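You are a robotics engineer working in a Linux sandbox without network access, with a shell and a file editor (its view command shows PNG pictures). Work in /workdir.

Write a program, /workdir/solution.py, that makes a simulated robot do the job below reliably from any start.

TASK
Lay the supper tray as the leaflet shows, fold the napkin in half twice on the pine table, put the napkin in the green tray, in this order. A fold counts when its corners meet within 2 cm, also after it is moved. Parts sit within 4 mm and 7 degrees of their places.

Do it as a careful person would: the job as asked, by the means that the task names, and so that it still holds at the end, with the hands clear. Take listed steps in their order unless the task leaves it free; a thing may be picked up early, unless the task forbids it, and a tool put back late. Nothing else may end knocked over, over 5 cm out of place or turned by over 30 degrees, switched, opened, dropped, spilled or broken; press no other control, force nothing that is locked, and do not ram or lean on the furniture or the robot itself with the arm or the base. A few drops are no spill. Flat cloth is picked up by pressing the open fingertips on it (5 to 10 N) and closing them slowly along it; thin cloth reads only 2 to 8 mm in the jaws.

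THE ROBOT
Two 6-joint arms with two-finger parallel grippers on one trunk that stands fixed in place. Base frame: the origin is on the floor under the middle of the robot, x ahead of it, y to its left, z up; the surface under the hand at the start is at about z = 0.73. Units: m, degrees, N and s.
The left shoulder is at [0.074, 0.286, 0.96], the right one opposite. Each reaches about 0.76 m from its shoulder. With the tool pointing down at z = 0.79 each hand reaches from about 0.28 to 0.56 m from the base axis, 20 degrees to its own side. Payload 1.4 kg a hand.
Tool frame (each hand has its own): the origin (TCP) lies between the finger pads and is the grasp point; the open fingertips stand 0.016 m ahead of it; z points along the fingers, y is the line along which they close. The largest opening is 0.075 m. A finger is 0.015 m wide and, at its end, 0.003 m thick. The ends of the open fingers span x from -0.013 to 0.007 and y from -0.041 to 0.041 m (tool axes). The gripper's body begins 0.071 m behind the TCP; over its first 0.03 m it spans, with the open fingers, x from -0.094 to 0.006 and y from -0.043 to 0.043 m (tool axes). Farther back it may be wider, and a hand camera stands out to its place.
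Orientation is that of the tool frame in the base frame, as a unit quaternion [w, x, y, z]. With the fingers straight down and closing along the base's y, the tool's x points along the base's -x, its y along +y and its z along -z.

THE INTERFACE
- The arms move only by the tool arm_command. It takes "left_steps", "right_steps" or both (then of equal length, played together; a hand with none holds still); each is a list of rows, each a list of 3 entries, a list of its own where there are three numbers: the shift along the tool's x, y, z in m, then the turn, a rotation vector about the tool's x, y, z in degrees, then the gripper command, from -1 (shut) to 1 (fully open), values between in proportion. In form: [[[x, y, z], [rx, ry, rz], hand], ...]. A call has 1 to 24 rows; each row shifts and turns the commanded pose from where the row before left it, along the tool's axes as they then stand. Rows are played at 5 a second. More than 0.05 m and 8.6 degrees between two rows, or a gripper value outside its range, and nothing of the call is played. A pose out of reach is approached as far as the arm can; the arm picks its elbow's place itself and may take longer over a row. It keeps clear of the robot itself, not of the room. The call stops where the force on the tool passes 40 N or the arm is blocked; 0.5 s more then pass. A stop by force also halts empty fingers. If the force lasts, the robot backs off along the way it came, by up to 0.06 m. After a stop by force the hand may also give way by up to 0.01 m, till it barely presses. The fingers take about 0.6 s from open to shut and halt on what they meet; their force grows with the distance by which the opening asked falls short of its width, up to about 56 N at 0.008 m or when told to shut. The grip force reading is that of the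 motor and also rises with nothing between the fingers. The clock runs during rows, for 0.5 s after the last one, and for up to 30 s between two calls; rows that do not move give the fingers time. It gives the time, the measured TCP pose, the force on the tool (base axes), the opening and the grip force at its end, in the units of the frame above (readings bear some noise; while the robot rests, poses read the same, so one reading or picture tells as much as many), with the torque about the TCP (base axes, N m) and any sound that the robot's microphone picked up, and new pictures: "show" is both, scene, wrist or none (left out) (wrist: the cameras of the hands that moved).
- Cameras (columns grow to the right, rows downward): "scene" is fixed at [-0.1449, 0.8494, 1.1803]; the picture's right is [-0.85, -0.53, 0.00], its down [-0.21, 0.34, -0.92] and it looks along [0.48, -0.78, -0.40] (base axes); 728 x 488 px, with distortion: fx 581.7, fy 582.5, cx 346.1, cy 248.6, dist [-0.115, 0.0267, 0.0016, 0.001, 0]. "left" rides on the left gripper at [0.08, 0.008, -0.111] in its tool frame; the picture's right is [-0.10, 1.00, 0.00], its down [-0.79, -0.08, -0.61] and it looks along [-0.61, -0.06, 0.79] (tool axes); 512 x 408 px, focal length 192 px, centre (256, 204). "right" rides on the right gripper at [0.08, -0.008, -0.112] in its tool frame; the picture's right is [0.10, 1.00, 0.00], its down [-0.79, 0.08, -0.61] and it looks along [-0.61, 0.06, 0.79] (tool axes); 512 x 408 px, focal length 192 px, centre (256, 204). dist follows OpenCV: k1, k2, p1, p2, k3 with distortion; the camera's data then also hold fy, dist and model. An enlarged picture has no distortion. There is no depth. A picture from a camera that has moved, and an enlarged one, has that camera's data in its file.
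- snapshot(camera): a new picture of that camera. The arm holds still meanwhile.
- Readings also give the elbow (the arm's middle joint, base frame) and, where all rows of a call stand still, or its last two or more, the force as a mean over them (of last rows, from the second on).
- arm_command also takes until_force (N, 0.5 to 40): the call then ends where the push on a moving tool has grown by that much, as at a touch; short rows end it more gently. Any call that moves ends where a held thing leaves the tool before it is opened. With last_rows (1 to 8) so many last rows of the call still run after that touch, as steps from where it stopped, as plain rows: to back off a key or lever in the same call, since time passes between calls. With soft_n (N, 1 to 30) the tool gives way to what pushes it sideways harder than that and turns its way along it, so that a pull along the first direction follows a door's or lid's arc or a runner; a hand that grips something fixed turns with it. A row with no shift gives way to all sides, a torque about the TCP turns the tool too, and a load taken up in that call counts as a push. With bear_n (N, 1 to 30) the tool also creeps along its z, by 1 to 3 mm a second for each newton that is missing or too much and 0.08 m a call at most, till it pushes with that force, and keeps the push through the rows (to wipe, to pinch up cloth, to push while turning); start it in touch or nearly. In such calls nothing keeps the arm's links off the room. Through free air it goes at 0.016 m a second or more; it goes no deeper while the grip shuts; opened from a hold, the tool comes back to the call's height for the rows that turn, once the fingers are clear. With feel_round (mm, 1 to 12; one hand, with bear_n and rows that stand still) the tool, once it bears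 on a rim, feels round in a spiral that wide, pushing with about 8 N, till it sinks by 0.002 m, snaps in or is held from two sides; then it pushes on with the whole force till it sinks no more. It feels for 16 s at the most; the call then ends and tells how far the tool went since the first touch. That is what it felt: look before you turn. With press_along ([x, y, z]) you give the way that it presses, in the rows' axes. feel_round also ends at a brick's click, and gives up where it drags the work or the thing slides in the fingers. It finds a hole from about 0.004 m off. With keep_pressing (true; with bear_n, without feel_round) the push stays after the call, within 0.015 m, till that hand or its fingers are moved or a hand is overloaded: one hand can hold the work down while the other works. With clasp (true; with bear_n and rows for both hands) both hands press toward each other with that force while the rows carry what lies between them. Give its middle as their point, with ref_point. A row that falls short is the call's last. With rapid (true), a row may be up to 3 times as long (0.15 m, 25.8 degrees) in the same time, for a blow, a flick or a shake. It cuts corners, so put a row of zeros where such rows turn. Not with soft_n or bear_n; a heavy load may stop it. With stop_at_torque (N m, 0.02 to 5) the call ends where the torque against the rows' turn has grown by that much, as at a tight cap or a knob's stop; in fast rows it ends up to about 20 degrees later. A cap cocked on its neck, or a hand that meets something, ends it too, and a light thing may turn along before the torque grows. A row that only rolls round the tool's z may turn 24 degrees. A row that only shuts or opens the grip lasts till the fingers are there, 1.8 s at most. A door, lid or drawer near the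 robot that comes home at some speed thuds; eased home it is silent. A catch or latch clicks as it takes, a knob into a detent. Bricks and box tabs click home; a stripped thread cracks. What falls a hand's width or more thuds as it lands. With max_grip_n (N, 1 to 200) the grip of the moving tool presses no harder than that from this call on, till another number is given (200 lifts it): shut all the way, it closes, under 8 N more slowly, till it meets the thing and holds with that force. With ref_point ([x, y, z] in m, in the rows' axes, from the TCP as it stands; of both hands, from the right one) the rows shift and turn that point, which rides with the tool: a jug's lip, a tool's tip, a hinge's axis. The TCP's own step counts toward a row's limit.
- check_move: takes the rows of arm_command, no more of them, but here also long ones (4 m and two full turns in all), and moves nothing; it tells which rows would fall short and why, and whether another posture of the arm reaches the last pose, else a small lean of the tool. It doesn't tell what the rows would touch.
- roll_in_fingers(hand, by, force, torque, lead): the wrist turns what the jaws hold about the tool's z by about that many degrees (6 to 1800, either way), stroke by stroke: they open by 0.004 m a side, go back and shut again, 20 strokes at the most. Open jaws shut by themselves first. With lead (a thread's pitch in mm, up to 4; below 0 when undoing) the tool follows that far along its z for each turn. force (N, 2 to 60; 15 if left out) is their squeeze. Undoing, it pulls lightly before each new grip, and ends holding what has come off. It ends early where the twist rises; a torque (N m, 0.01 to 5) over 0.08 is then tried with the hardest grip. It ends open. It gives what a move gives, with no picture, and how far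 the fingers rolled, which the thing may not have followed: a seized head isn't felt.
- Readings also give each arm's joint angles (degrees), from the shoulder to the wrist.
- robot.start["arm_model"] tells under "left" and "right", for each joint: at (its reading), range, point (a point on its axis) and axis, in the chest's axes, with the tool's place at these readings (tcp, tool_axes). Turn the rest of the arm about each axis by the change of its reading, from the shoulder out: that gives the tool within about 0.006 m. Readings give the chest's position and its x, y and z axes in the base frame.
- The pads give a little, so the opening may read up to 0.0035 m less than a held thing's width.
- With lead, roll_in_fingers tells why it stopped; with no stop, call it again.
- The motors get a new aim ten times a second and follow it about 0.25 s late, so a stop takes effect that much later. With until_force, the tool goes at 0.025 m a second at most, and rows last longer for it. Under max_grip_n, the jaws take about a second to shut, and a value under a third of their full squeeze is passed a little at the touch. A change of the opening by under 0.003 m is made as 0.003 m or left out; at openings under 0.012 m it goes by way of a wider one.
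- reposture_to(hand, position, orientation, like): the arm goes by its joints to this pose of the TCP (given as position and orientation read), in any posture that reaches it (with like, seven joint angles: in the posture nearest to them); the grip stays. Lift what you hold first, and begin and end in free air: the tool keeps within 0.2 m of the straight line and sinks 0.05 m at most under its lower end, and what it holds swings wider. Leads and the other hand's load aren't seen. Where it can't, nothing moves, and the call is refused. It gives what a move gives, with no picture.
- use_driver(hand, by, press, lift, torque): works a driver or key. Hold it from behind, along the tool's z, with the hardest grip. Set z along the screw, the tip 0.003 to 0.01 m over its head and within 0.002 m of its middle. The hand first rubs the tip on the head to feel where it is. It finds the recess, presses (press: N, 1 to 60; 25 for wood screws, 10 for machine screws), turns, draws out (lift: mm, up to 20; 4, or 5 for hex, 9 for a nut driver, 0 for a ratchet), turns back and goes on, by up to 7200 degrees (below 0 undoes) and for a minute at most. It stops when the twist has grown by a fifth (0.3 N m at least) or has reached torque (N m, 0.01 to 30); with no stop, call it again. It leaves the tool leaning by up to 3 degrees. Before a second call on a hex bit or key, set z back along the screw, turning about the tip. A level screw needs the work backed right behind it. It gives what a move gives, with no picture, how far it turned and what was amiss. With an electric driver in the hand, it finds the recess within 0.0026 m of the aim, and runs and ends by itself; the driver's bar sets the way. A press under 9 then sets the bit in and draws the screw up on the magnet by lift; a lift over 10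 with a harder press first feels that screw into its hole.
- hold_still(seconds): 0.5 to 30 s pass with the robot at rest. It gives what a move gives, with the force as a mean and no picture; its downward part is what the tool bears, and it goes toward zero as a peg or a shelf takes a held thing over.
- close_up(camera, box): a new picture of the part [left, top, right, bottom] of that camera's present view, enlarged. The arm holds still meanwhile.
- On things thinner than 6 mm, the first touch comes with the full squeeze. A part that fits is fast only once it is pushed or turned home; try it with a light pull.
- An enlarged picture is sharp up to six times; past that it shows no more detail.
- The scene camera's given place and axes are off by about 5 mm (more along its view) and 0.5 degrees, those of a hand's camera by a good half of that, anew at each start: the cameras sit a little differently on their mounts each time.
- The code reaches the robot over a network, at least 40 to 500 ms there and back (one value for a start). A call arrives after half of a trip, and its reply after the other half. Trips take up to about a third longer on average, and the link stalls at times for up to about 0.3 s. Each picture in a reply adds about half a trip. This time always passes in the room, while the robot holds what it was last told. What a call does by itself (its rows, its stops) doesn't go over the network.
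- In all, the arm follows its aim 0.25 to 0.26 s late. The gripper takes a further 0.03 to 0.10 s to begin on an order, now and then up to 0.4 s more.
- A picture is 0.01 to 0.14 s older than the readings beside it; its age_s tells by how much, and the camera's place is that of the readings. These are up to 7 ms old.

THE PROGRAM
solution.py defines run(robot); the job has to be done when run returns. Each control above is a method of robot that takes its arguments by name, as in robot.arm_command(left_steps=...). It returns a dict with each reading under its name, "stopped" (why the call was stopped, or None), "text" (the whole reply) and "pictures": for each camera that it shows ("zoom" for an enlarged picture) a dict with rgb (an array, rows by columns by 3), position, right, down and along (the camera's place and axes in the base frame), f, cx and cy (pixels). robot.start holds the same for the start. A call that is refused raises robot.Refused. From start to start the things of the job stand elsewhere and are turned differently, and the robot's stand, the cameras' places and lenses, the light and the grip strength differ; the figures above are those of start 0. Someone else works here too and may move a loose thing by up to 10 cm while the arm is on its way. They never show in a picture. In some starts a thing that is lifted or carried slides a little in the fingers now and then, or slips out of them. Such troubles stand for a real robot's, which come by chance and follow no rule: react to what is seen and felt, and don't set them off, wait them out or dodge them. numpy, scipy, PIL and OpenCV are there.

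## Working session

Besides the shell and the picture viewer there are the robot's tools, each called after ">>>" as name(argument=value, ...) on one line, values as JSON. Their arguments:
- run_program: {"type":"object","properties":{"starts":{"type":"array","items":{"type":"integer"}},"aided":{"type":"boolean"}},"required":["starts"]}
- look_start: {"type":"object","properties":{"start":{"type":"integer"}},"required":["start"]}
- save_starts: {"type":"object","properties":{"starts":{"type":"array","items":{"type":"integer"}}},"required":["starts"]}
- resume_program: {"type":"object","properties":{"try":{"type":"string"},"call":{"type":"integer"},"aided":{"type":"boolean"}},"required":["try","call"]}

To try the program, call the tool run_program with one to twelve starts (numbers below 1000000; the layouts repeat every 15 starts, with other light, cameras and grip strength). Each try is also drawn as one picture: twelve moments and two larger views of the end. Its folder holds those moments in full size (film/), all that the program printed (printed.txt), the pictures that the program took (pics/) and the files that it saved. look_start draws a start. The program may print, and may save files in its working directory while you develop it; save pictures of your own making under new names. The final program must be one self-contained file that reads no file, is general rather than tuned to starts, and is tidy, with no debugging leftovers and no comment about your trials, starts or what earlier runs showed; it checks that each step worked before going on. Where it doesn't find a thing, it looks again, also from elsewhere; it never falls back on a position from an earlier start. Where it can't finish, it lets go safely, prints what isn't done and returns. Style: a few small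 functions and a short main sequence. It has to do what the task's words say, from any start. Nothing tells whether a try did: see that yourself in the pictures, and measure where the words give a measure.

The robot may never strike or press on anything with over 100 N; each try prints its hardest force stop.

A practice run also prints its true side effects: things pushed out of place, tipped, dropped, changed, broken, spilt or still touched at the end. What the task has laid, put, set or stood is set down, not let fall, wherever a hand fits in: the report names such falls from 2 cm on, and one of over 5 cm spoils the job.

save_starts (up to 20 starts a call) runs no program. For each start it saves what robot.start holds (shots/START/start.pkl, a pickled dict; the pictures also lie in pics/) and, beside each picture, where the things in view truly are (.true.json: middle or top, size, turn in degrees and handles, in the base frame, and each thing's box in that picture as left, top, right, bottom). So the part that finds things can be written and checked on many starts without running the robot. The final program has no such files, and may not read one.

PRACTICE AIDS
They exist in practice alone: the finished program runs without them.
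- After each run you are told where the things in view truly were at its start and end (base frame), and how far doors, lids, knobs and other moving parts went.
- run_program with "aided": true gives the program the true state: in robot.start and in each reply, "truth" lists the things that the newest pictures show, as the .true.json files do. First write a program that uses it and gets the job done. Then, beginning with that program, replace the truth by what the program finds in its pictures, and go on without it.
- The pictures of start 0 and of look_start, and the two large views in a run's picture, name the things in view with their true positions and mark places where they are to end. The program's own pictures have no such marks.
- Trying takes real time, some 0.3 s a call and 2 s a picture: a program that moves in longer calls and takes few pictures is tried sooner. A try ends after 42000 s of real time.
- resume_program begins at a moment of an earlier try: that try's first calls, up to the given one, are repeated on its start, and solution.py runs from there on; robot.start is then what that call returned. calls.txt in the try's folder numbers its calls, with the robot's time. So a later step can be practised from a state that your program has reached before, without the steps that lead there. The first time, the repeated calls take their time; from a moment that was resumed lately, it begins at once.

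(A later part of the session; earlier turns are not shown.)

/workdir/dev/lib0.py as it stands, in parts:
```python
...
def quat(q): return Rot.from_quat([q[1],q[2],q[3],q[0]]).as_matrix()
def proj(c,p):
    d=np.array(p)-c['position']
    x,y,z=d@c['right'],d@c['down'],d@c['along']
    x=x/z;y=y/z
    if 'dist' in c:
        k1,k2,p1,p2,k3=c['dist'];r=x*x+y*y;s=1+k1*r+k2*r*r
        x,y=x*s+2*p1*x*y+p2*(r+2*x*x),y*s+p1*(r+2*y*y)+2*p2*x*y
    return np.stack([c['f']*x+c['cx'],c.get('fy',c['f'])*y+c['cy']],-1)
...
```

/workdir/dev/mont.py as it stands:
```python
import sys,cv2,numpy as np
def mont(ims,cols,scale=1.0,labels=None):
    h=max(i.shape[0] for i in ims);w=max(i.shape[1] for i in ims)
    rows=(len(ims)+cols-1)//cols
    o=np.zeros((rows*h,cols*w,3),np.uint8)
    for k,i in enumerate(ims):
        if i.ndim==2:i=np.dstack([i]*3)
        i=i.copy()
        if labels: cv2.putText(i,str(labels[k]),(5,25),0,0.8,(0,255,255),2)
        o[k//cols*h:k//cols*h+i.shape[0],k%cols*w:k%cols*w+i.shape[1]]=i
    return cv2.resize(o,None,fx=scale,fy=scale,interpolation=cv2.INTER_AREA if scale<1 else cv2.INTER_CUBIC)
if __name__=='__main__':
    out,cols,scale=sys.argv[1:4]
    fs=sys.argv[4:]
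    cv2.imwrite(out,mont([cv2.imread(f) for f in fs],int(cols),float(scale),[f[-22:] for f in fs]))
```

View /workdir/dev/m1.jpg

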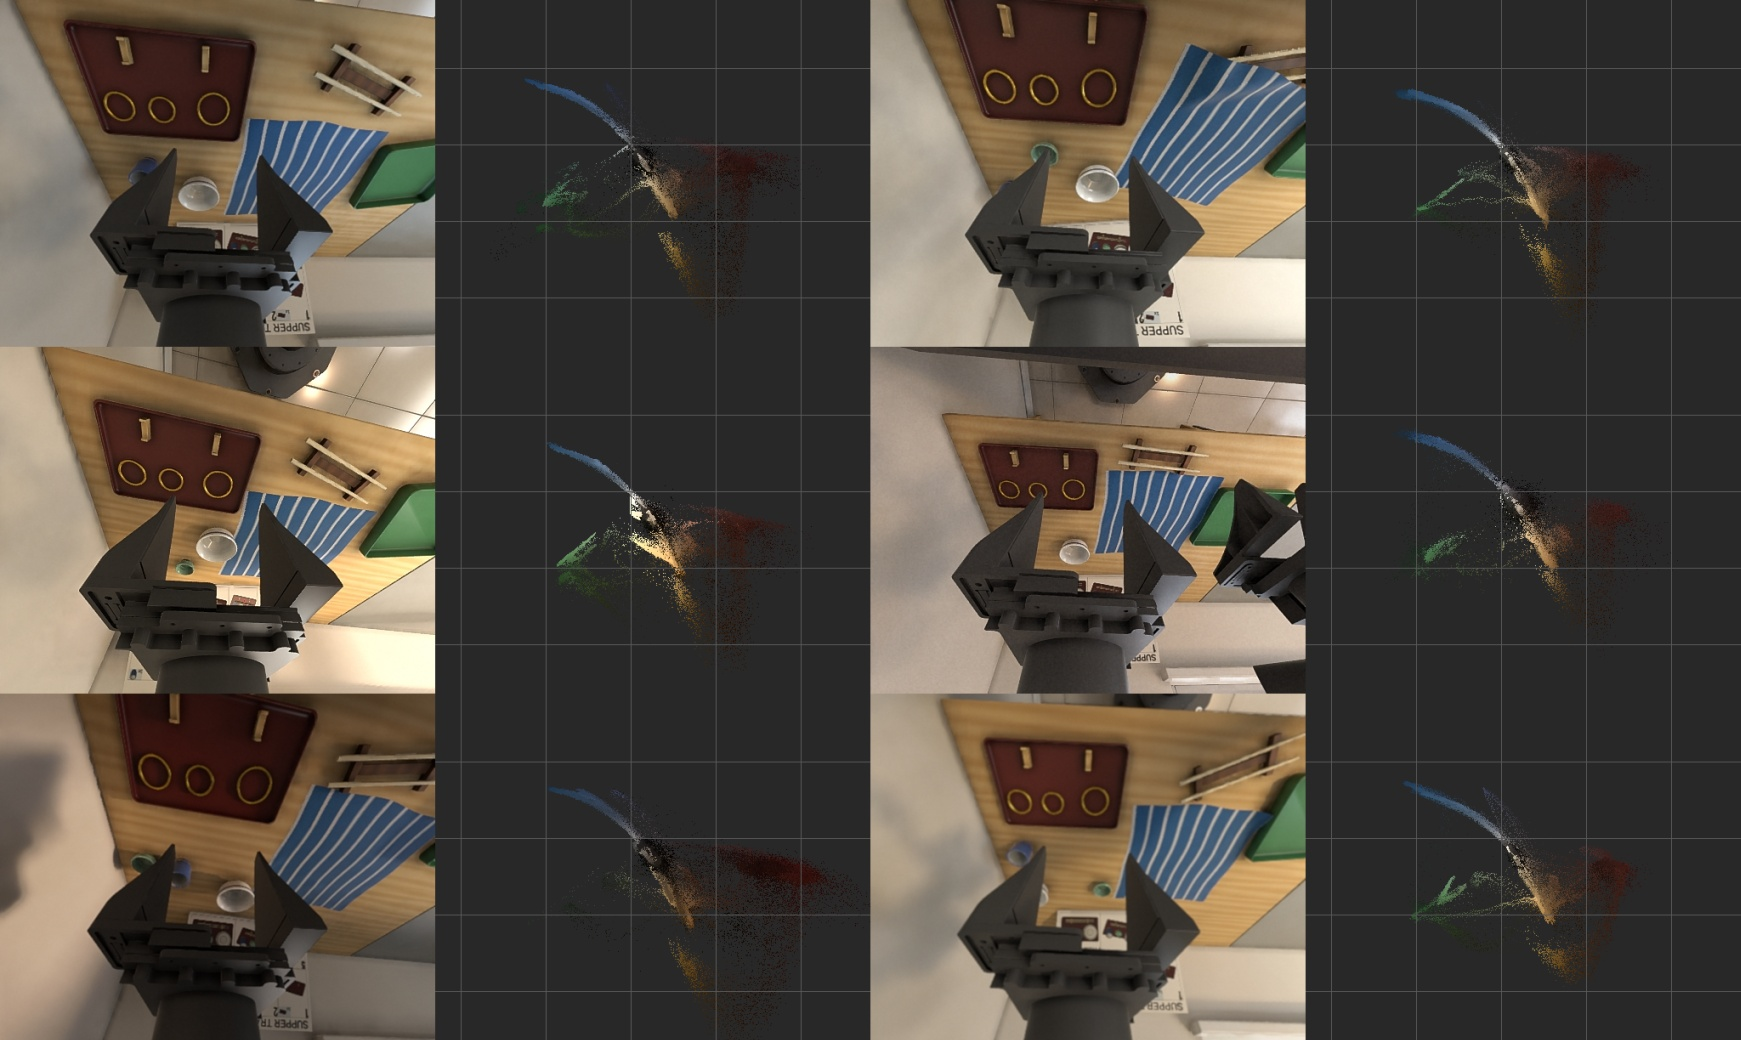

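```bash
cd /workdir; cat > dev/cal1.py <<'E'
import sys; sys.path.insert(0,'dev')
from lib0 import *
from mont import mont
from scipy.optimize import least_squares
from scipy import ndimage as ndi
A=np.array
def feats(rgb):
    im=cv2.GaussianBlur(rgb.astype(np.float32),(0,0),.6)+4
    L=np.log(im); return L[...,0]-L[...,1],L[...,2]-L[...,1],im
def cam(c,d,pivot):
    R=Rot.from_rotvec(d[:3]).as_matrix(); o=dict(c)
    for k in('right','down','along'): o[k]=R@c[k]
    o['position']=pivot+R@(c['position']-pivot)+d[3:]
    return o
def samp(img,uv): return ndi.map_coordinates(img,[uv[...,1]-.5,uv[...,0]-.5],order=1,cval=np.nan)
def line(a,b,n):
    a,b=A(a,float),A(b,float); t=np.linspace(0,1,n)[:,None]; return a+(b-a)*t,np.tile((b-a)/np.linalg.norm(b-a),(n,1))
G0=A([.03,.08,.029,.03,-.017,.022,.03,-.092,.026,.737,.742])
def model(T,G,c):
    out=[]
    tc=A(T['supper tray']['centre']); th=np.linspace(0,2*np.pi,32,endpoint=False)
    for i in range(3):
        x,y,r=G[3*i:3*i+3]
        out.append(('ring',np.c_[tc[0]+x+r*np.cos(th),tc[1]+y+r*np.sin(th),th*0+G[9]],np.c_[-np.sin(th),np.cos(th),th*0]))
    def box(kind,ce,yaw,hx,hy,zt,n,trim):
        R=Rot.from_euler('z',yaw,degrees=True).as_matrix()
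        C=[A([ce[0],ce[1],0])+R@A([sx*hx,sy*hy,0]) for sx,sy in((1,1),(-1,1),(-1,-1),(1,-1))]
        for i in range(4):
            a,b=C[i],C[(i+1)%4]; t=(b-a)/np.linalg.norm(b-a); nrm=A([t[1],-t[0],0])
            P,Tn=line(a+t*trim,b-t*trim,n); P[:,2]=zt
            out.append((kind if (kind=='table' and i) or (kind!='table' and (c['position']-a)@nrm<0) else 'no',P,Tn))
    box('red',tc,0,.085,.1375,G[10],20,.015)
    g=T['green tray']; box('green',g['centre'],g['yaw'],.105,.105,.76,20,.02)
    box('table',T['pine table']['top'],0,.39,.465,.73,50,.02)
    return out
def measure(T,G,c,F,reach):
    a,b,im=F; lum=im.mean(2); res=[]
    grip=cv2.dilate(cv2.morphologyEx(((lum<85)&(abs(a)<.2)&(abs(b)<.25)).astype(np.uint8),cv2.MORPH_OPEN,np.ones((3,3))),np.ones((5,5))).astype(np.float32)
    for kind,P,Tn in model(T,G,c):
        uv=proj(c,P); t=proj(c,P+Tn*1e-4)-uv; t/=np.linalg.norm(t,axis=1)[:,None]; n=np.c_[-t[:,1],t[:,0]]
        s=np.arange(-reach-2,reach+2.01,.25); S=uv[:,None]+n[:,None]*s[None,:,None]
        ok=((P-c['position'])@c['along']>.02)&(samp(grip,S).max(1)<.1)
        if kind=='no': res.append((ok&False,uv,n)); continue
        if kind=='ring':
            v=np.nan_to_num(samp(im[...,1],S)); v=ndi.gaussian_filter1d(v,4,axis=1); sc=v-np.median(v,axis=1)[:,None]; thr=15
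        else:
            R_,G_,B_=im.transpose(2,0,1)
            img={'red':-G_,'green':G_-R_,'table':R_-B_}[kind]
            v=np.nan_to_num(samp(img,S)); sc=-ndi.gaussian_filter1d(v,3,axis=1,order=1)*4; thr=4
        sc[:,:8]=0; sc[:,-8:]=0
        k=sc.argmax(1); ok&=sc.max(1)>thr
        res.append((ok,uv+n*s[k][:,None],n))
    return res
def resid(T,G,c,M):
    return np.concatenate([((proj(c,P)-q)*n).sum(1)[ok] for (kind,P,_),(ok,q,n) in zip(model(T,G,c),M)])
def draw(T,G,c):
    im=cv2.resize(c['rgb'][...,::-1],None,fx=2,fy=2)
    for kind,P,_ in model(T,G,c):
        if kind!='no':
            for u in proj(c,P)[(P-c['position'])@c['along']>.02]: cv2.circle(im,(int(u[0]*2),int(u[1]*2)),1,(255,255,0),-1)
    return im
def fit(T,G,c,piv,d,reaches):
    F=feats(c['rgb'])
    for reach in reaches:
        M=measure(T,G,cam(c,d,piv),F,reach)
        d=least_squares(lambda d:np.r_[resid(T,G,cam(c,d,piv),M),d[:3]/.1,d[3:]/.01],d,loss='soft_l1',f_scale=.5,x_scale=[.01]*3+[.003]*3).x
    return d,M
if __name__=='__main__':
    V=[];G=G0.copy()
    for run in sys.argv[1:]:
        log=pickle.load(open(run+'/log.pkl','rb')); T={t['name']:t for t in log[0][2]['truth']}
        for i,(n,k,r) in enumerate(log):
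            for h in('left','right'):
                if h in r.get('pictures',{}):
                    c=r['pictures'][h]; piv=A(r[h+'_position'])
                    d,M=fit(T,G,c,piv,np.zeros(6),(16,12,8,5,3))
                    V.append(dict(run=run,i=i,h=h,c=c,piv=piv,d=d,M=M,T=T,q=A(r[h+'_joint angles']),R=quat(r[h+'_orientation']),am=log[0][2]['arm_model'][h]))
    for it in range(4):
        W=[v for v in V if v['h']=='right']
        def f(x): return np.concatenate([resid(v['T'],x[:11],cam(v['c'],x[11+6*i:17+6*i],v['piv']),v['M']) for i,v in enumerate(W)])
        from scipy.sparse import lil_matrix
        ns=[len(resid(v['T'],G,v['c'],v['M'])) for v in W]; S=lil_matrix((sum(ns),11+6*len(W))); S[:,:11]=1; o=0
        for i,n in enumerate(ns): S[o:o+n,11+6*i:17+6*i]=1;o+=n
        x=least_squares(f,np.r_[G,np.concatenate([v['d'] for v in W])],jac_sparsity=S,loss='cauchy',f_scale=.5,x_scale=.003,max_nfev=15).x
        G=x[:11]; print(np.round(G,4))
        for v in V: v['d'],v['M']=fit(v['T'],G,v['c'],v['piv'],v['d'],(6,3,2))
    for v in sorted(V,key=lambda v:(v['run'],v['h'])):
        e=resid(v['T'],G,cam(v['c'],v['d'],v['piv']),v['M']); v['e']=np.median(abs(e))
        print(v['run'][-2:],v['h'][0],v['i'],np.round(np.degrees(v['d'][:3]),1),np.round(v['d'][3:]*1000,1),len(e),round(v['e'],2))
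    pickle.dump((V,G),open('dev/cal1.pkl','wb'))
    cv2.imwrite('dev/m1.jpg',mont([draw(v['T'],G,cam(v['c'],v['d'],v['piv'])) for v in V[:4]],2,.8))
E
time python3 dev/cal1.py runs/003_start4 runs/003_start5
```

```text
[ 0.0254  0.0789  0.0284  0.0309 -0.0169  0.0225  0.0296 -0.0926  0.0244
  0.738   0.7418]
[ 0.0244  0.0786  0.0285  0.0307 -0.0171  0.0225  0.0296 -0.0926  0.0244
  0.7382  0.7414]
[ 0.0239  0.0784  0.0285  0.0305 -0.0172  0.0225  0.0295 -0.0925  0.0243
  0.7382  0.741 ]
[ 0.0237  0.0782  0.0285  0.0304 -0.0172  0.0225  0.0294 -0.0924  0.0243
  0.7381  0.7407]
t4 l 0 [ 6.7  1.6 -0.3] [ 23.5 -58.1  -2.1] 113 0.8
t4 l 3 [-1.3  3.1 -1.6] [14.4 19.7 -3.9] 61 0.47
t4 l 24 [1.4 2.8 0.1] [-2.8  5.5  0.3] 62 0.23
t4 l 25 [-2.1  1.7  0.6] [ 6.  10.7 -9. ] 113 0.88
t4 l 26 [ 2.8  2.8 -0.4] [-2.1  0.   2.4] 67 0.23
t4 l 27 [ 0.8  1.  -0.5] [-7.1  9.5  6.9] 59 0.28
t4 l 28 [-3.1  1.5 -1.8] [ 1.9 21.9  6.8] 105 1.16
t4 l 29 [ 1.3  2.8 -0. ] [ 8.3 -6.1 -7.5] 88 0.01
t4 l 30 [ 3.   3.  -0.2] [-0.9 -1.   2.1] 59 0.13
t4 l 31 [2.6 2.8 0.1] [-2.1  0.2  1.1] 62 0.24
t4 l 32 [ 3.2  1.9 -0. ] [ 5.3 14.6 -5.3] 52 0.16
t4 l 33 [-3.8  3.6 -0.7] [ 9.7 25.8  0. ] 71 0.7
t4 l 34 [ 2.2  3.2 -0.7] [-2.4 -1.3  2.7] 69 0.2
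t4 l 35 [ 3.8 -2.3 -0.7] [-18.3  -6.   -2.9] 67 0.5
t4 l 36 [ 4.1 -1.   0.1] [-4.2  3.1  5.2] 64 0.4
t4 l 37 [-4.2  2.1 -1.5] [ 9.6 34.9 -6.2] 103 0.89
t4 l 38 [ 2.7  2.9 -0.2] [-2.4 -0.5  1.6] 72 0.19
t4 l 39 [-3.3  1.8 -0.4] [ 9.7 23.8 -9. ] 102 0.73
t4 l 40 [ 2.9  2.4 -0.7] [ 3.8  8.3 -6.2] 46 0.16
t4 l 41 [ 3.4  2.1 -0. ] [2.2 5.3 3.7] 167 0.3
t4 l 42 [ 2.5 -5.1 -0.5] [-18.8   4.2   7.4] 135 0.5
t4 l 43 [ 2.9  2.7 -0.1] [1.1 0.5 1.6] 123 0.58
t4 l 44 [-5.9  1.2  0.1] [-13.6  24.4   9. ] 65 0.52
t4 l 45 [-7.3 -1.  -0.5] [-2.5 38.8 -5.9] 69 0.45
t4 l 46 [ 2.4  2.8 -0.2] [-2.7  1.   0.6] 63 0.15
t4 l 47 [ 3.3  2.9 -0.1] [-0.5  0.8  1.8] 67 0.04
t4 r 0 [ -4.  -12.8   1.3] [-55.4  -3.9 -69.8] 124 0.55
t4 r 3 [-1.3  5.6  0.9] [-1.3 -1.5 -2.5] 179 0.47
t4 r 24 [-0.9  6.1  1.3] [ 1.2 -8.4  1.4] 222 0.73
t4 r 25 [-1.2 -5.2  1.4] [-25.6 -16.7  -8.5] 180 0.76
t4 r 26 [-0.5  6.3  1.6] [-1.5 -5.2 -4.3] 251 0.59
t4 r 27 [-0.8  6.4  1.5] [ -5.5  -1.  -10. ] 227 0.32
t4 r 28 [-4.3  5.1  0.8] [  2.   -7.2 -17.1] 167 0.27
t4 r 29 [ 1.5 -2.1  2.3] [-19.7   0.1  -1.2] 165 0.88
t4 r 30 [11.3  8.4 -0.1] [ 19.8 -54.    5.2] 97 0.61
t4 r 31 [4.9 2.8 3.6] [ 25.7 -17.7  -8.3] 92 0.62
t4 r 32 [-3.7  6.1  1.1] [ -3.   -4.6 -15.1] 178 0.27
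t4 r 33 [-3.1  6.4  0.9] [  1.1   1.2 -10.9] 162 0.27
t4 r 34 [2.  4.6 2.4] [-12.2  -2.5  -1.6] 168 0.34
t4 r 35 [-1.   5.   0.9] [-3.1 -7.8 -2.7] 189 0.48
t4 r 36 [2.8 4.2 2.2] [ 32.4 -11.8  -6.6] 80 1.04
t4 r 37 [ 2.1 -2.3  1.6] [-17.6 -16.9 -15.3] 147 0.76
t4 r 38 [-0.5  3.3  1.5] [-4.7 -5.2 -1.4] 187 0.26
t4 r 39 [-1.3  4.1  1.1] [ -1.8 -10.9   2. ] 191 0.28
t4 r 40 [0.4 1.6 1.8] [-16.3  -0.7   0.9] 218 0.65
t4 r 41 [0.3 6.9 1.4] [ 2.5  0.1 -7.5] 228 0.63
t4 r 42 [-0.9  2.9  1.1] [ -7.5 -10.4  -2.8] 194 0.25
t4 r 43 [-0.2  6.6  1.6] [ 2.6 -3.3 -2.8] 268 0.53
t4 r 44 [-5.8 -6.1  0.1] [-19.7 -15.5 -49.8] 152 1.25
t4 r 45 [ 0.4 -4.2  1.5] [-19.5  -5.1 -12.3] 174 1.12
t4 r 46 [3.6 1.  4.7] [-23.2 -12.4  -5.2] 136 1.11
t4 r 47 [-0.2  3.7  1. ] [-5.8 -7.4 -2.5] 209 0.25
t5 l 0 [-2.  -0.5  1.6] [ 7.6 -4.3 -2. ] 213 0.27
t5 l 3 [  1.6 -11.   -3. ] [-10.9   1.7 -37. ] 60 1.1
t5 l 24 [-2.8 -2.8  1.4] [5.1 2.8 3.5] 68 0.21
t5 l 25 [ -2.6  -2.8 -14.6] [ 1.2 19.2 -6.7] 41 1.01
t5 l 26 [-2.2 -2.8  2.2] [4.6 3.5 1.3] 70 0.12
t5 l 27 [-2.6 -2.4  2.3] [4.9 3.4 0.3] 65 0.19
t5 l 28 [-2.1 -2.3 -3.1] [ 1.4 -0.5 -6.7] 92 1.34
t5 l 29 [-2.5 -3.5  1.7] [13.4  2.4 -4.1] 98 0.23
t5 l 30 [-2.4 -2.6  2.3] [3.4 6.1 3.2] 82 0.16
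t5 l 31 [-2.7 -3.1  2.1] [2.6 6.  2.6] 62 0.2
t5 l 32 [-2.  -2.7  1.7] [10.1  3.9 -1.8] 79 0.51
t5 l 33 [-3.  -2.6  1.5] [14.5  9.   0.9] 82 0.5
t5 l 34 [-2.  -2.9  2.2] [3.6 6.4 2.1] 71 0.23
t5 l 35 [-2.1 -2.9  2.2] [3.5 6.3 2.4] 66 0.03
t5 l 36 [0.1 0.1 3.2] [  6.5 -10.9  -4.6] 57 1.02
t5 l 37 [-1.6 -3.  -6.8] [-20.2  11.2   9.1] 111 1.71
t5 l 38 [-2.7 -2.8  2. ] [3.5 4.2 3. ] 74 0.06
t5 l 39 [  1.9 -20.3  -2.4] [  2.5  11.6 -66.4] 69 0.36
t5 l 40 [-2.7 -2.9  1.9] [2.1 5.3 3.3] 71 0.07
t5 l 41 [-2.5 -2.6  2.1] [ 5.8 -6.3 -7. ] 139 0.46
t5 l 42 [ -2.8 -11.    2.4] [-28.2  -3.2  -4.8] 130 0.48
t5 l 43 [-1.9 -2.5  2.4] [ 1.1 -4.   1.2] 134 0.38
t5 l 44 [-3.5 -2.6  1.4] [2.8 3.8 4.8] 75 0.25
t5 l 45 [-5.4 -1.7  0.6] [16.3 13.3  2.7] 78 0.72
t5 l 46 [-2.7 -3.   1.3] [4.6 2.8 3.8] 74 0.02
t5 l 47 [-2.  -2.3  2.4] [4.  2.9 3.2] 68 0.02
t5 r 0 [-1.  -0.1  4.4] [  9.8  -1.1 -10.3] 216 0.49
t5 r 3 [-0.3  0.   5.1] [ 13.4  -2.7 -15.6] 175 0.7
t5 r 24 [-0.7  1.2  4.4] [11.8  0.3 -5.3] 209 0.51
t5 r 25 [-0.5  0.3  4.5] [11.   3.1 -6.7] 186 0.27
t5 r 26 [-0.9  1.4  5.3] [10.6 -0.6 -7.7] 220 0.43
t5 r 27 [-2.2  0.1  4.8] [ 8.  -3.5 -5.4] 226 0.25
t5 r 28 [-3.  -5.3  4.5] [ -6.2  -8.7 -27.6] 172 0.68
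t5 r 29 [-0.3 -0.   5.4] [ 3.9 -1.9 -8.1] 190 0.49
t5 r 30 [-2.2  0.3  4.5] [ 7.4 -3.9 -4.8] 198 0.25
t5 r 31 [-1.4  0.7  5.1] [ 6.5 -3.9 -7.7] 206 0.27
t5 r 32 [-3.5 -3.9  4.1] [ -7.2  -5.5 -19.5] 167 0.68
t5 r 33 [-2.5  0.2  4.4] [  6.1  -4.5 -16. ] 170 0.5
t5 r 34 [-0.3  0.6  5.3] [ 5.1 -5.5 -8.2] 187 0.25
t5 r 35 [-1.3 -3.2  4.3] [ 4.3  1.7 -9.9] 180 0.47
t5 r 36 [-2.2  0.6  4.7] [ 6.1 -3.3 -5.6] 187 0.26
t5 r 37 [-1.  -0.   4.9] [ 8.   4.9 -6.5] 174 0.25
t5 r 38 [-1.  -4.8  4.7] [-4.2  3.1 -4. ] 177 0.54
t5 r 39 [-0.6 -3.7  4.6] [ 1.   2.  -6.2] 174 0.5
t5 r 40 [-0.1  0.1  5.2] [ 5.8 -0.2 -9.3] 207 0.23
t5 r 41 [-1.1  2.1  4.4] [19.  -1.  -8.5] 231 0.69
t5 r 42 [-1.1 -3.2  4.4] [-0.7  1.2 -7.6] 182 0.28
t5 r 43 [-0.7  2.8  4.7] [15.2  2.  -6. ] 261 0.55
t5 r 44 [-3.4  0.5  4.3] [ 13.7  -7.8 -18.3] 179 0.42
t5 r 45 [-1.3 -5.1  4.7] [ -2.4   6.4 -10.1] 184 0.7
t5 r 46 [-0.3  0.4  5.4] [ 5.6 -5.2 -7.1] 159 0.26
t5 r 47 [-1.  -3.4  4.6] [-4.   2.4 -6.6] 210 0.27
real	1m42.692s
user	1m41.563s
sys	0m1.192s
```

View /workdir/dev/m1.jpg

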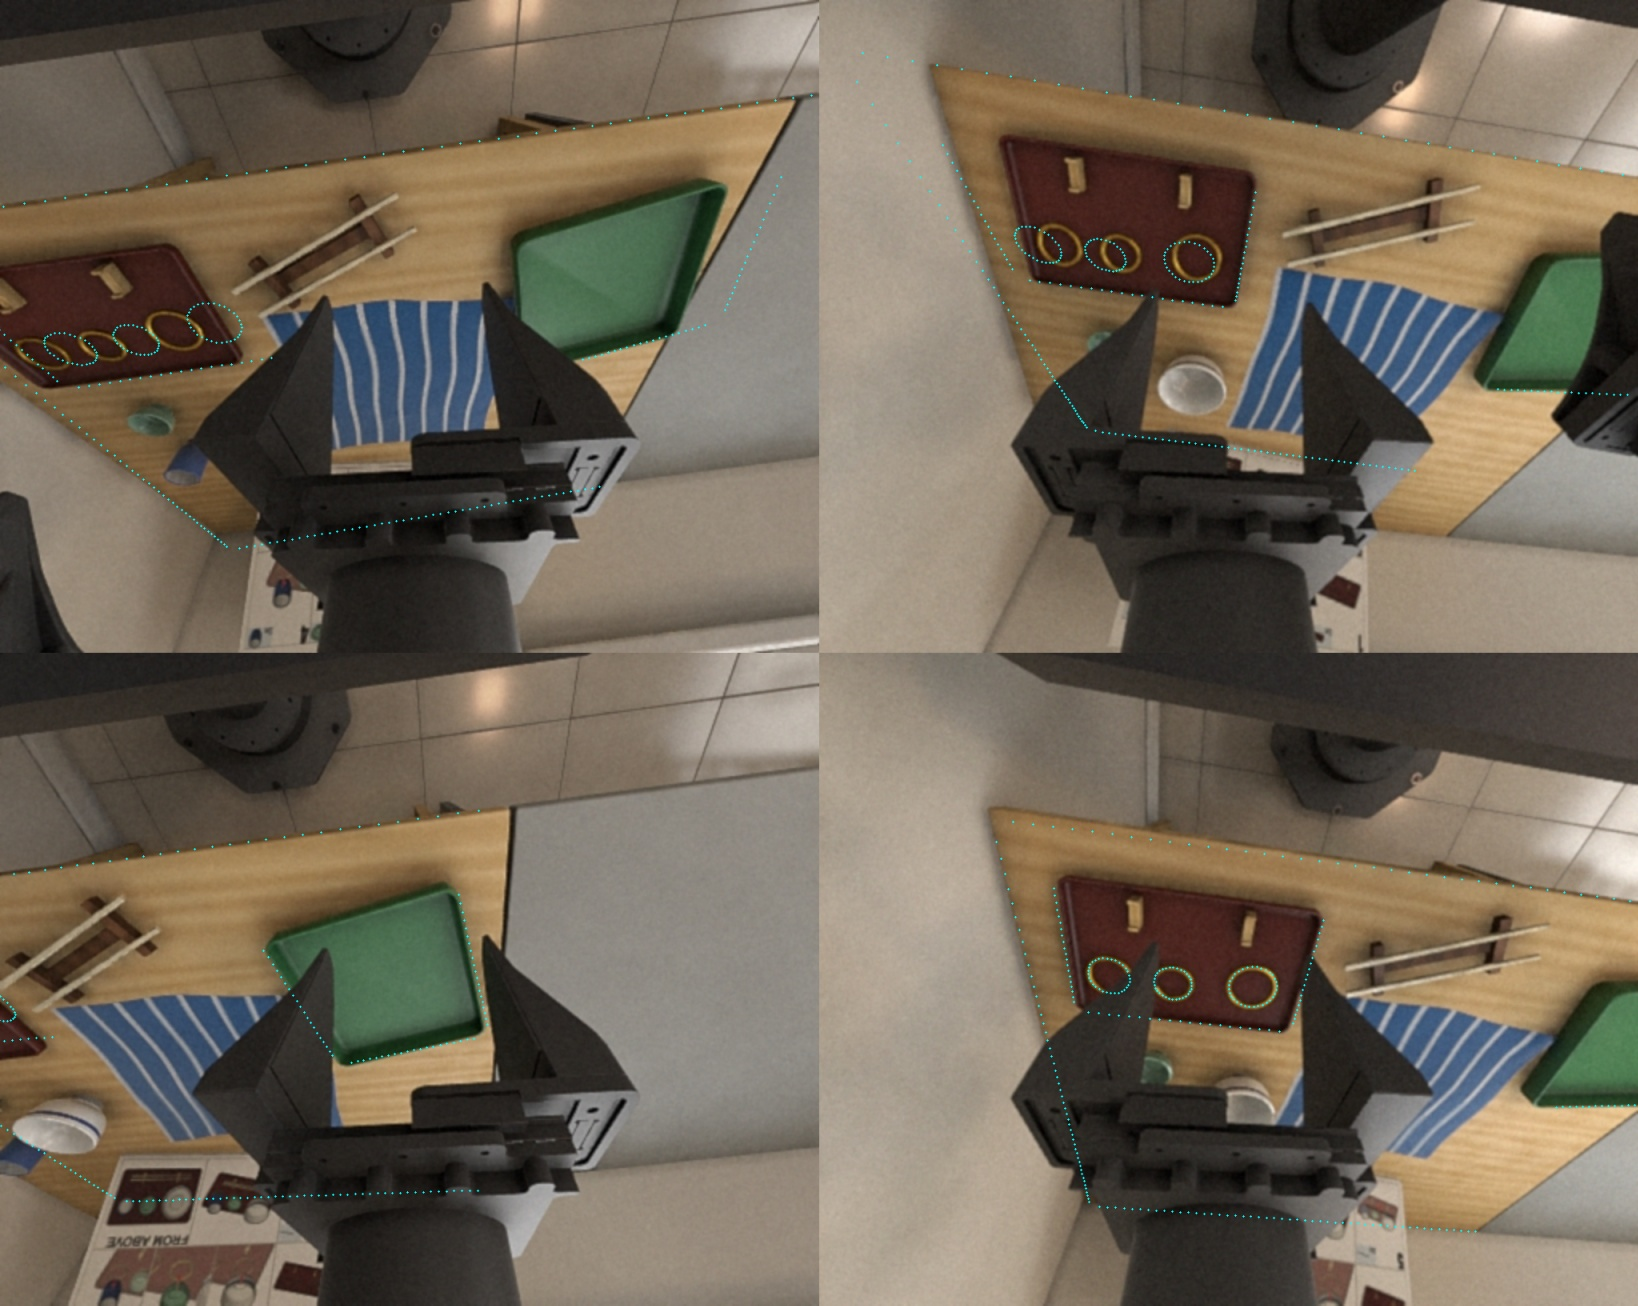

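```bash
cd /workdir; python3 - <<'E'
s=open('dev/cal1.py').read()
s=s.replace("(kind=='table' and i)","(kind=='table' and i<2)")
s=s.replace("G0=A([.03,.08,.029,.03,-.017,.022,.03,-.092,.026,.737,.742])","G0=A([.023,.078,.0285,.03,-.017,.0225,.029,-.092,.0243,.738,.741])")
s=s.replace("P[:,2]=zt\n","P[:,2]=zt\n            if kind=='table' and (c['position']-a)@nrm>-0.005: i=9\n")
s=s[:s.index("if __name__")]
open('dev/cal1.py','w').write(s)
E
cat > dev/cal2.py <<'E'
from cal1 import *
def fk(am,q):
    R=np.eye(3);t=np.zeros(3);ax=[];pt=[]
    for j in (0,1,3,4,5,6):
        a=A(am['axis'][j]);a=a/np.linalg.norm(a);p=A(am['point'][j])+[0,0,.96]
        ax.append(R@a);pt.append(R@p+t)
        Rj=Rot.from_rotvec(a*np.radians(q[j]-am['at'][j])).as_matrix()
        t=t+R@(p-Rj@p);R=R@Rj
    return R@(A(am['tcp'])+[0,0,.96])+t,R@A(am['tool_axes']).T,A(ax),A(pt)
def jac(v):
    p,R,ax,pt=fk(v['am'],v['q']); return np.r_[ax.T,np.cross(ax,p-pt).T]
if __name__=='__main__':
    V=[];G=G0.copy()
    init={('t4','left'):[2.8,2.8,0,-2,0,2],('t4','right'):[-.5,4,1.2,-3,-7,-2],('t5','left'):[-2.5,-2.8,2,4,4,2],('t5','right'):[-.7,-1,4.7,5,-2,-6]}
    for run in sys.argv[1:]:
        log=pickle.load(open(run+'/log.pkl','rb')); T={t['name']:t for t in log[0][2]['truth']}
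        for i,(n,k,r) in enumerate(log):
            for h in('left','right'):
                if h in r.get('pictures',{}):
                    c=r['pictures'][h]; piv=A(r[h+'_position']); d=A(init[run[-2:],h])*([np.pi/180]*3+[.001]*3)
                    V.append(dict(run=run,i=i,h=h,c=c,piv=piv,d=d,T=T,q=A(r[h+'_joint angles']),R=quat(r[h+'_orientation']),am=log[0][2]['arm_model'][h]))
    for v in V: v['d'],v['M']=fit(v['T'],G,v['c'],v['piv'],v['d'],(12,8,5,3))
    for it in range(3):
        W=[v for v in V if v['h']=='right']
        def f(x): return np.concatenate([resid(v['T'],x[:11],cam(v['c'],x[11+6*i:17+6*i],v['piv']),v['M']) for i,v in enumerate(W)])
        from scipy.sparse import lil_matrix
        ns=[len(resid(v['T'],G,v['c'],v['M'])) for v in W]; S=lil_matrix((sum(ns),11+6*len(W))); S[:,:11]=1; o=0
        for i,n in enumerate(ns): S[o:o+n,11+6*i:17+6*i]=1;o+=n
        x=least_squares(f,np.r_[G,np.concatenate([v['d'] for v in W])],jac_sparsity=S,loss='cauchy',f_scale=.5,x_scale=.003,max_nfev=25).x
        G=x[:11]; print(np.round(G,4))
        for v in V: v['d'],v['M']=fit(v['T'],G,v['c'],v['piv'],v['d'],(8,4,2))
    for v in sorted(V,key=lambda v:(v['run'],v['h'])):
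        e=resid(v['T'],G,cam(v['c'],v['d'],v['piv']),v['M']); v['e']=np.median(abs(e)); v['n']=len(e)
        p,R,_,_=fk(v['am'],v['q'])
        if v['h']=='right': print(v['run'][-2:],v['i'],np.round(np.degrees(v['d'][:3]),1),np.round(v['d'][3:]*1000).astype(int),len(e),round(v['e'],2),'dq',np.round(np.degrees(np.linalg.solve(jac(v),v['d'])),1),'fk',np.round(np.linalg.norm(p-v['piv'])*1000,1))
    pickle.dump((V,G),open('dev/cal1.pkl','wb'))
E
time python3 dev/cal2.py runs/003_start4 runs/003_start5
```

```text
[ 0.023   0.0785  0.0285  0.0299 -0.0172  0.0225  0.0291 -0.0926  0.0244
  0.738   0.7406]
[ 0.023   0.0786  0.0285  0.0299 -0.0172  0.0225  0.0291 -0.0928  0.0244
  0.7378  0.7407]
[ 0.0231  0.0786  0.0285  0.0299 -0.0173  0.0225  0.0291 -0.093   0.0244
  0.7376  0.7407]
t4 0 [-3.3  4.9  1.3] [-4 -8  1] 188 0.24 dq [-0.   4.  -4.4  6.   1.8 -1.4] fk 0.5
t4 3 [-1.4  5.3  1.3] [-7 -2  2] 156 0.24 dq [ 0.7  3.4 -2.8  4.8  1.4 -0.5] fk 0.5
t4 24 [-1.3  5.8  1.6] [-4 -8  5] 188 0.25 dq [-0.7  3.8 -5.   7.1  1.1 -2.3] fk 0.4
t4 25 [-2.2  4.5  1.2] [  2 -13   5] 201 0.23 dq [-1.5  3.6 -4.7  5.7  1.5 -2.6] fk 0.3
t4 26 [-1.6  4.8  1.2] [-8 -3  2] 228 0.25 dq [ 0.4  2.7 -3.7  5.7  1.7 -0.9] fk 0.5
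t4 27 [-1.3  5.9  1.2] [-10   1  -8] 192 0.24 dq [ 1.5  3.6 -1.5  3.6  1.8 -0.4] fk 0.6
t4 28 [-4.9  3.   0.4] [ -4  -5 -23] 147 0.28 dq [ 1.5  4.6  0.8 -0.5  3.6  1.1] fk 0.0
t4 29 [0.3 5.3 2. ] [-8  3  5] 163 0.24 dq [ 0.9  2.8 -4.5  6.9  0.8 -1.1] fk 0.3
t4 30 [-1.6  6.2  1.2] [-11  -2 -10] 158 0.24 dq [ 0.7  4.3 -1.9  3.8  1.4 -1.1] fk 0.3
t4 31 [-0.4  5.9  1.6] [-11   5  -4] 158 0.24 dq [ 1.3  2.9 -2.8  5.6  1.4 -0.7] fk 0.4
t4 32 [-4.7  3.5  0.3] [-10  -2 -21] 150 0.49 dq [2.3 3.3 1.4 0.5 4.  1.5] fk 0.3
t4 33 [-4.1  4.1  0.3] [ -4   4 -19] 136 0.46 dq [ 3.2  5.7 -1.   1.1  3.3  3. ] fk 0.3
t4 34 [0.1 6.1 1.8] [-9  5  1] 148 0.23 dq [ 1.3  3.5 -4.1  6.5  0.9 -0.6] fk 0.2
t4 35 [-1.   4.3  0.9] [-5 -8 -4] 175 0.43 dq [-0.9  3.2 -2.9  4.1  1.  -1.9] fk 0.2
t4 36 [-0.8  6.1  1.6] [-11   1  -8] 148 0.23 dq [ 0.8  3.2 -2.9  5.7  1.  -1.2] fk 0.3
t4 37 [-1.3  5.3  1.6] [ 3 -7  1] 171 0.16 dq [-0.6  4.9 -5.   5.3  1.3 -2.2] fk 0.2
t4 38 [-0.7  3.4  1.5] [-5 -5 -1] 188 0.26 dq [-0.4  2.  -2.7  4.2  0.9 -2. ] fk 0.2
t4 39 [-1.3  3.6  1.2] [ -3 -11   2] 192 0.33 dq [-1.1  2.1 -3.2  4.7  1.1 -2.3] fk 0.3
t4 40 [-0.4  4.8  1.4] [-7  2  6] 206 0.25 dq [ 0.7  2.8 -4.4  6.2  1.1 -0.5] fk 0.4
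t4 41 [-0.2  6.2  1.6] [-6  0 -3] 204 0.23 dq [ 0.8  4.5 -3.3  4.8  1.1 -1.1] fk 0.2
t4 42 [-1.1  2.6  1.1] [ -9 -10  -2] 198 0.27 dq [-1.1  0.5 -0.   2.3  1.  -2.2] fk 0.2
t4 43 [-0.7  5.7  1.5] [-2 -4  2] 251 0.35 dq [ 0.   4.6 -5.5  6.6  1.1 -1.5] fk 0.6
t4 44 [-3.9  5.8  1. ] [-5 -6 -8] 129 0.2 dq [ 0.1  5.  -3.3  4.7  1.2 -1.2] fk 0.2
t4 45 [-0.2  3.7  1.2] [ 1 -2 -6] 168 0.22 dq [ 0.2  4.  -3.4  3.3  0.9 -1.1] fk 0.4
t4 46 [0.2 6.1 1.9] [-9  4  1] 121 0.22 dq [ 1.2  3.5 -3.7  6.2  0.7 -0.8] fk 0.3
t4 47 [-0.2  2.6  1.1] [-10  -8  -2] 214 0.26 dq [-1.   0.5 -0.1  2.4  0.4 -2.1] fk 0.5
t5 0 [-1.1 -0.5  4.8] [ 5 -1 -7] 205 0.23 dq [ 0.8  1.2  0.1 -1.5  1.1 -4. ] fk 0.2
t5 3 [-0.9 -0.4  4.9] [ 3  0 -8] 154 0.13 dq [ 1.4  0.7  1.  -2.1  1.  -3.5] fk 0.2
t5 24 [-0.7  0.1  5. ] [ 8  0 -6] 182 0.24 dq [ 0.7  2.3 -1.4 -0.6  0.7 -4.2] fk 0.3
t5 25 [-0.5 -0.1  4.5] [ 9  3 -7] 174 0.24 dq [ 0.9  1.8 -0.8 -1.2  0.9 -3.5] fk 0.3
t5 26 [-1.6 -0.6  4.8] [ 3  2 -7] 219 0.25 dq [ 1.3  0.4  1.  -1.8  1.4 -3.6] fk 0.5
t5 27 [-2.8 -0.1  4.3] [ 5 -1 -5] 196 0.25 dq [ 1.4  1.6  0.  -1.6  1.6 -3.7] fk 0.4
t5 28 [-1.5  0.7  4.7] [ 3 -3 -5] 129 0.18 dq [-0.2  1.   0.2 -1.6  1.1 -5.2] fk 0.3
t5 29 [-0.6 -0.4  5.3] [ 3 -1 -8] 165 0.26 dq [ 0.8  1.1  0.  -1.5  0.8 -4.5] fk 0.2
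t5 30 [-2.6  0.2  4.3] [ 5 -2 -5] 173 0.23 dq [ 0.6  2.1 -0.3 -1.6  1.  -4.3] fk 0.2
t5 31 [-2.1  0.4  4.8] [ 4 -2 -6] 162 0.25 dq [ 0.8  1.3 -0.  -1.3  1.  -4.3] fk 0.5
t5 32 [-4.3 -1.6  3.6] [  0  -3 -19] 148 0.49 dq [ 2.   0.4  4.6 -5.8  4.4 -2.3] fk 0.5
t5 33 [-3.2 -1.1  3.9] [  3  -2 -19] 149 0.3 dq [ 1.6  1.8  2.7 -5.   3.4 -2.3] fk 0.3
t5 34 [-1.3  0.4  5. ] [ 3 -2 -7] 153 0.24 dq [ 0.8  1.4 -0.1 -1.1  1.  -4.3] fk 0.4
t5 35 [-1.6 -1.7  4.2] [ 6  2 -7] 183 0.46 dq [ 1.4  0.6  1.2 -2.9  1.4 -3. ] fk 0.5
t5 36 [-2.4  0.4  4.6] [ 5 -3 -5] 159 0.26 dq [ 0.5  1.9 -0.7 -1.2  0.8 -4.7] fk 0.1
t5 37 [-1.  -0.1  5. ] [ 7  4 -7] 173 0.19 dq [ 1.6  1.2  0.4 -1.8  1.1 -3.3] fk 0.3
t5 38 [-1.3 -2.9  4.7] [ 0  4 -5] 170 0.37 dq [ 1.2 -2.4  4.8 -5.   1.  -3.5] fk 0.5
t5 39 [-0.8 -2.   4.5] [ 4  2 -6] 164 0.31 dq [ 1.1 -0.7  2.4 -3.6  1.2 -3.3] fk 0.5
t5 40 [-0.3 -0.3  5.2] [ 4  0 -8] 202 0.16 dq [ 1.   0.6  0.9 -1.9  0.7 -4.1] fk 0.1
t5 41 [-1.6  0.4  4.8] [ 7 -1 -5] 186 0.24 dq [ 1.   2.4 -0.7 -1.1  0.9 -4. ] fk 0.3
t5 42 [-1.5 -2.6  4.4] [ 0  2 -7] 178 0.3 dq [ 1.5 -1.9  4.1 -4.3  1.7 -3. ] fk 0.3
t5 43 [-0.8  0.4  4.7] [ 8  2 -6] 244 0.44 dq [ 1.1  2.3 -1.3 -0.4  0.7 -3.6] fk 0.3
t5 44 [-2.2  0.6  4.3] [ 5 -3 -7] 126 0.23 dq [-0.1  1.5  0.1 -1.9  1.3 -4.9] fk 0.4
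t5 45 [-1.5 -2.5  4.6] [ 4  7 -8] 174 0.28 dq [ 2.1 -0.6  2.6 -3.8  1.3 -2.6] fk 0.7
t5 46 [-1.2  0.1  4.9] [ 3 -2 -7] 129 0.24 dq [ 0.9  1.5 -0.  -1.5  0.9 -4.2] fk 0.3
t5 47 [-1.1 -2.6  4.6] [-2  3 -6] 197 0.25 dq [ 1.1 -3.   5.7 -5.   1.  -3.5] fk 0.6
real	1m32.214s
user	1m32.137s
sys	0m0.224s
```

```bash
cd /workdir; cat > dev/cal3.py <<'E'
from cal2 import *
V,G=pickle.load(open('dev/cal1.pkl','rb'))
def true_cam(v,x):
    q=v['q'].copy(); q[[0,1,3,4,5,6]]+=x[:6]
    if 'fk0' not in v: v['fk0']=fk(v['am'],v['q'])
    p0,R0=v['fk0'][:2]; p1,R1=fk(v['am'],q)[:2]
    c=v['c']; D=R1@R0.T; o=dict(c)
    Dm=R1@Rot.from_rotvec(x[6:9],degrees=True).as_matrix()@R0.T
    for k in('right','down','along'): o[k]=Dm@c[k]
    o['position']=v['piv']+(p1-p0)+D@(c['position']-v['piv'])+R1@x[9:12]/1000
    return o
X={}
for key in sorted({(v['run'],v['h']) for v in V}):
    W=[v for v in V if (v['run'],v['h'])==key]
    good=[v for v in W if v['e']<.26]
    x=np.r_[np.median([np.degrees(np.linalg.solve(jac(v),v['d'])) for v in good],0),np.zeros(6)]
    for v in W: v['F']=feats(v['c']['rgb'])
    for reach in (None,5,3,2,2):
        if reach:
            for v in W: v['M']=measure(v['T'],G,true_cam(v,x),v['F'],reach)
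        for v in W:
            mm=model(v['T'],G,v['c']); v['P']=np.concatenate([m[1][k[0]] for m,k in zip(mm,v['M'])]); v['Q']=np.concatenate([k[1][k[0]] for k in v['M']]); v['N']=np.concatenate([k[2][k[0]] for k in v['M']])
        x=least_squares(lambda x:np.r_[np.concatenate([((proj(true_cam(v,x),v['P'])-v['Q'])*v['N']).sum(1) for v in (W if reach else good)]),x[6:9]/.3,x[9:]/3],x,loss='soft_l1',f_scale=.5).x
    print(key,np.round(x,2)); X[key]=x
    out=[]
    for v in W:
        c=true_cam(v,x); e0=np.median(abs(resid(v['T'],G,c,v['M'])))
        d,M=fit(v['T'],G,c,v['piv'],np.zeros(6),(2,2)); e=np.median(abs(resid(v['T'],G,cam(c,d,v['piv']),M)))
        out.append(np.r_[np.degrees(d[:3]),d[3:]*1000,e0,e]); v['c2']=c; v['d2']=d; del v['F']
    out=A(out); print(' std',np.round(out.std(0),2),'max',np.round(abs(out).max(0),2),'e',np.round(out[:,6:].mean(0),2))
pickle.dump((V,G,X),open('dev/cal3.pkl','wb'))
E
time python3 dev/cal3.py
```

```text
('runs/003_start4', 'left') [ 0.35  1.46 -1.7   2.08  1.62 -0.5  -0.45  1.53  0.   -4.52  1.09 -5.66]
 std [ 1.92  2.16  1.58 11.86  8.78  3.81  0.29  0.17] max [ 6.47  6.72  7.3  54.44 30.47  9.59  1.76  0.71] e [1.29 0.42]
('runs/003_start4', 'right') [ 1.79  4.5  -4.2   5.09  1.22  0.77  0.5  -0.28 -0.1  10.38 -7.03 -5.29]
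 std [0.72 1.21 0.37 5.28 5.88 4.01 0.45 0.17] max [ 2.59  2.51  1.36 10.14 14.09  8.26  2.1   0.92] e [1.41 0.3 ]
('runs/003_start5', 'left') [ -0.61  -2.28   3.32  -3.66  -2.31   1.64  -0.29   0.6   -0.02 -12.05
  -0.18   0.02]
 std [2.   1.4  0.44 6.35 7.89 4.79 0.42 0.15] max [ 5.33  5.73  1.05 18.55 22.1   9.29  2.1   0.61] e [1.18 0.31]
('runs/003_start5', 'right') [ 0.92  0.64 -0.43 -0.2   0.99 -4.22 -0.03  0.01 -0.04 -2.04 -0.45  4.91]
 std [0.17 0.7  0.23 2.68 1.   0.77 0.29 0.04] max [0.4  2.33 0.72 9.13 2.74 2.35 1.8  0.38] e [0.69 0.25]
real	0m22.005s
user	0m27.481s
sys	0m0.743s
```

```bash
cd /workdir; cat > dev/t.py <<'E'
from cal2 import *
V,G,X=pickle.load(open('dev/cal3.pkl','rb'))
W=[v for v in V if v['run'][-1]=='4' and v['h']=='right' and v['i'] in(25,27,42)]
cv2.imwrite('dev/m1.jpg',mont([draw(v['T'],G,c)[:560] for v in W for c in(cam(v['c'],v['d'],v['piv']),v['c2'])],2,.85))
for v in V:
    if v['run'][-1]=='4' and v['h']=='right': print(v['i'],v['q'][[0,1,3,4,5,6]],np.round(v['R'].T@np.degrees(v['d'][:3]),1),np.round(v['R'].T@v['d'][3:]*1000), np.round(v['R'].T@(v['c']['position']-v['piv']),4))
E
python3 dev/t.py
```

```text
0 [15.9 13.2 87.9 78.5 89.6 16. ] [ 3.3  4.9 -1.3] [ 4. -8. -1.] [ 0.0801 -0.0071 -0.1115]
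3 [  0.4  -0.5 116.8  64.1  90.1   0.4] [ 1.4  5.3 -1.3] [ 7. -2. -2.] [ 0.0803 -0.0075 -0.1116]
24 [  2.7  15.3 121.9  43.2  90.1 -18.7] [-0.9  5.9 -1.6] [ 6. -6. -5.] [ 0.0801 -0.0075 -0.1115]
25 [ 12.7  18.5 103.   64.5  95.8 -43.8] [-2.3  4.3 -1.6] [11. -9. -4.] [ 0.0796 -0.0074 -0.1118]
26 [ -1.7  24.5  85.5  66.7  89.1 -20.3] [-0.1  5.1 -1.3] [ 8.  0. -2.] [ 0.08   -0.0073 -0.1118]
27 [ -5.3 -17.9 132.5  45.3  88.8  -3. ] [ 1.   5.9 -1.6] [13.  1.  4.] [ 0.08   -0.0076 -0.1117]
28 [ 20.5   1.6 118.4  58.8 108.8  86.9] [ 4.3 -3.4 -1.9] [ 4. -6. 22.] [ 0.0805 -0.0078 -0.1118]
29 [-10.8  31.8  96.7  53.8  90.    4.5] [ 1.2  5.2 -2. ] [ 8.  1. -4.] [ 0.0801 -0.0075 -0.1117]
30 [ -1.4 -16.3 142.3  31.2  93.    7.7] [ 2.   5.9 -2.1] [13. -4.  5.] [ 0.0801 -0.0075 -0.1118]
31 [-11.1   7.3 114.3  42.4  90.9   2.4] [ 1.3  5.7 -2. ] [12.  2.  1.] [ 0.0801 -0.0075 -0.1118]
32 [ 14.    4.5 113.6  53.4 112.3  68.3] [ 5.  -2.  -2.5] [12. -9. 18.] [ 0.0803 -0.0074 -0.112 ]
33 [ 11.8  -1.  124.8  54.9 105.9  84.6] [ 4.9 -2.8 -1.7] [10. -2. 17.] [ 0.0804 -0.0081 -0.1117]
34 [-10.6  12.5 102.3  59.9  91.4  14.2] [ 2.2  5.6 -2. ] [10.  1. -2.] [ 0.0806 -0.0076 -0.1119]
35 [ -2.4  10.8 120.2  43.3  82.5 -51.4] [-2.7  3.5 -0.5] [10. -2.  2.] [ 0.0797 -0.0072 -0.1118]
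36 [ -5.1   8.9 130.6  19.2  93.2   8.7] [ 1.6  5.8 -2.3] [13. -1.  4.] [ 0.0805 -0.0074 -0.1116]
37 [  1.6   6.9 113.8  61.7  95.2 -68.9] [-4.4  3.  -2. ] [ 6. -5. -1.] [ 0.08   -0.0077 -0.1118]
38 [ -6.1  26.5  97.4  53.   83.1 -67.1] [-2.8  2.2 -1.2] [ 7.  2. -0.] [ 0.0796 -0.0075 -0.112 ]
39 [  3.8  26.8 102.9  50.6  90.8 -54. ] [-2.3  3.  -1.2] [11. -3. -2.] [ 0.0796 -0.0077 -0.1117]
40 [ -7.6  32.2  76.6  77.7  91.9 -11.8] [ 0.2  4.8 -1.4] [ 8.  2. -5.] [ 0.0805 -0.0074 -0.1114]
41 [-10.2  -7.4 123.1  54.4  86.2 -22.4] [-1.4  6.1 -1.4] [6. 1. 2.] [ 0.0801 -0.0075 -0.1117]
42 [  0.2  16.3  98.4  61.5  84.4 -58.9] [-1.8  2.3 -0.9] [13.  3.  1.] [ 0.0796 -0.0077 -0.1115]
43 [ -3.9  16.4 104.   59.   89.1 -31.9] [-2.1  5.4 -1.4] [ 4. -2. -2.] [ 0.0805 -0.0077 -0.1118]
44 [ 22.4  -2.1 122.2  52.7 112.5  71.5] [ 6.   0.7 -3.7] [ 2. -8.  8.] [ 0.0804 -0.0077 -0.1117]
45 [-10.7  11.1 114.8  54.1  72.8 -89.8] [-3.8  0.9 -0.1] [ 3. -1.  5.] [ 0.0796 -0.0073 -0.1118]
46 [ -9.7   5.7 120.6  49.1  90.6  11.8] [ 1.9  5.7 -2. ] [ 9.  1. -2.] [ 0.0805 -0.0074 -0.1119]
47 [ -5.3  23.3  87.5  66.5  86.1 -60.1] [-2.1  1.7 -0.9] [12.  4.  1.] [ 0.08   -0.0076 -0.1114]
```

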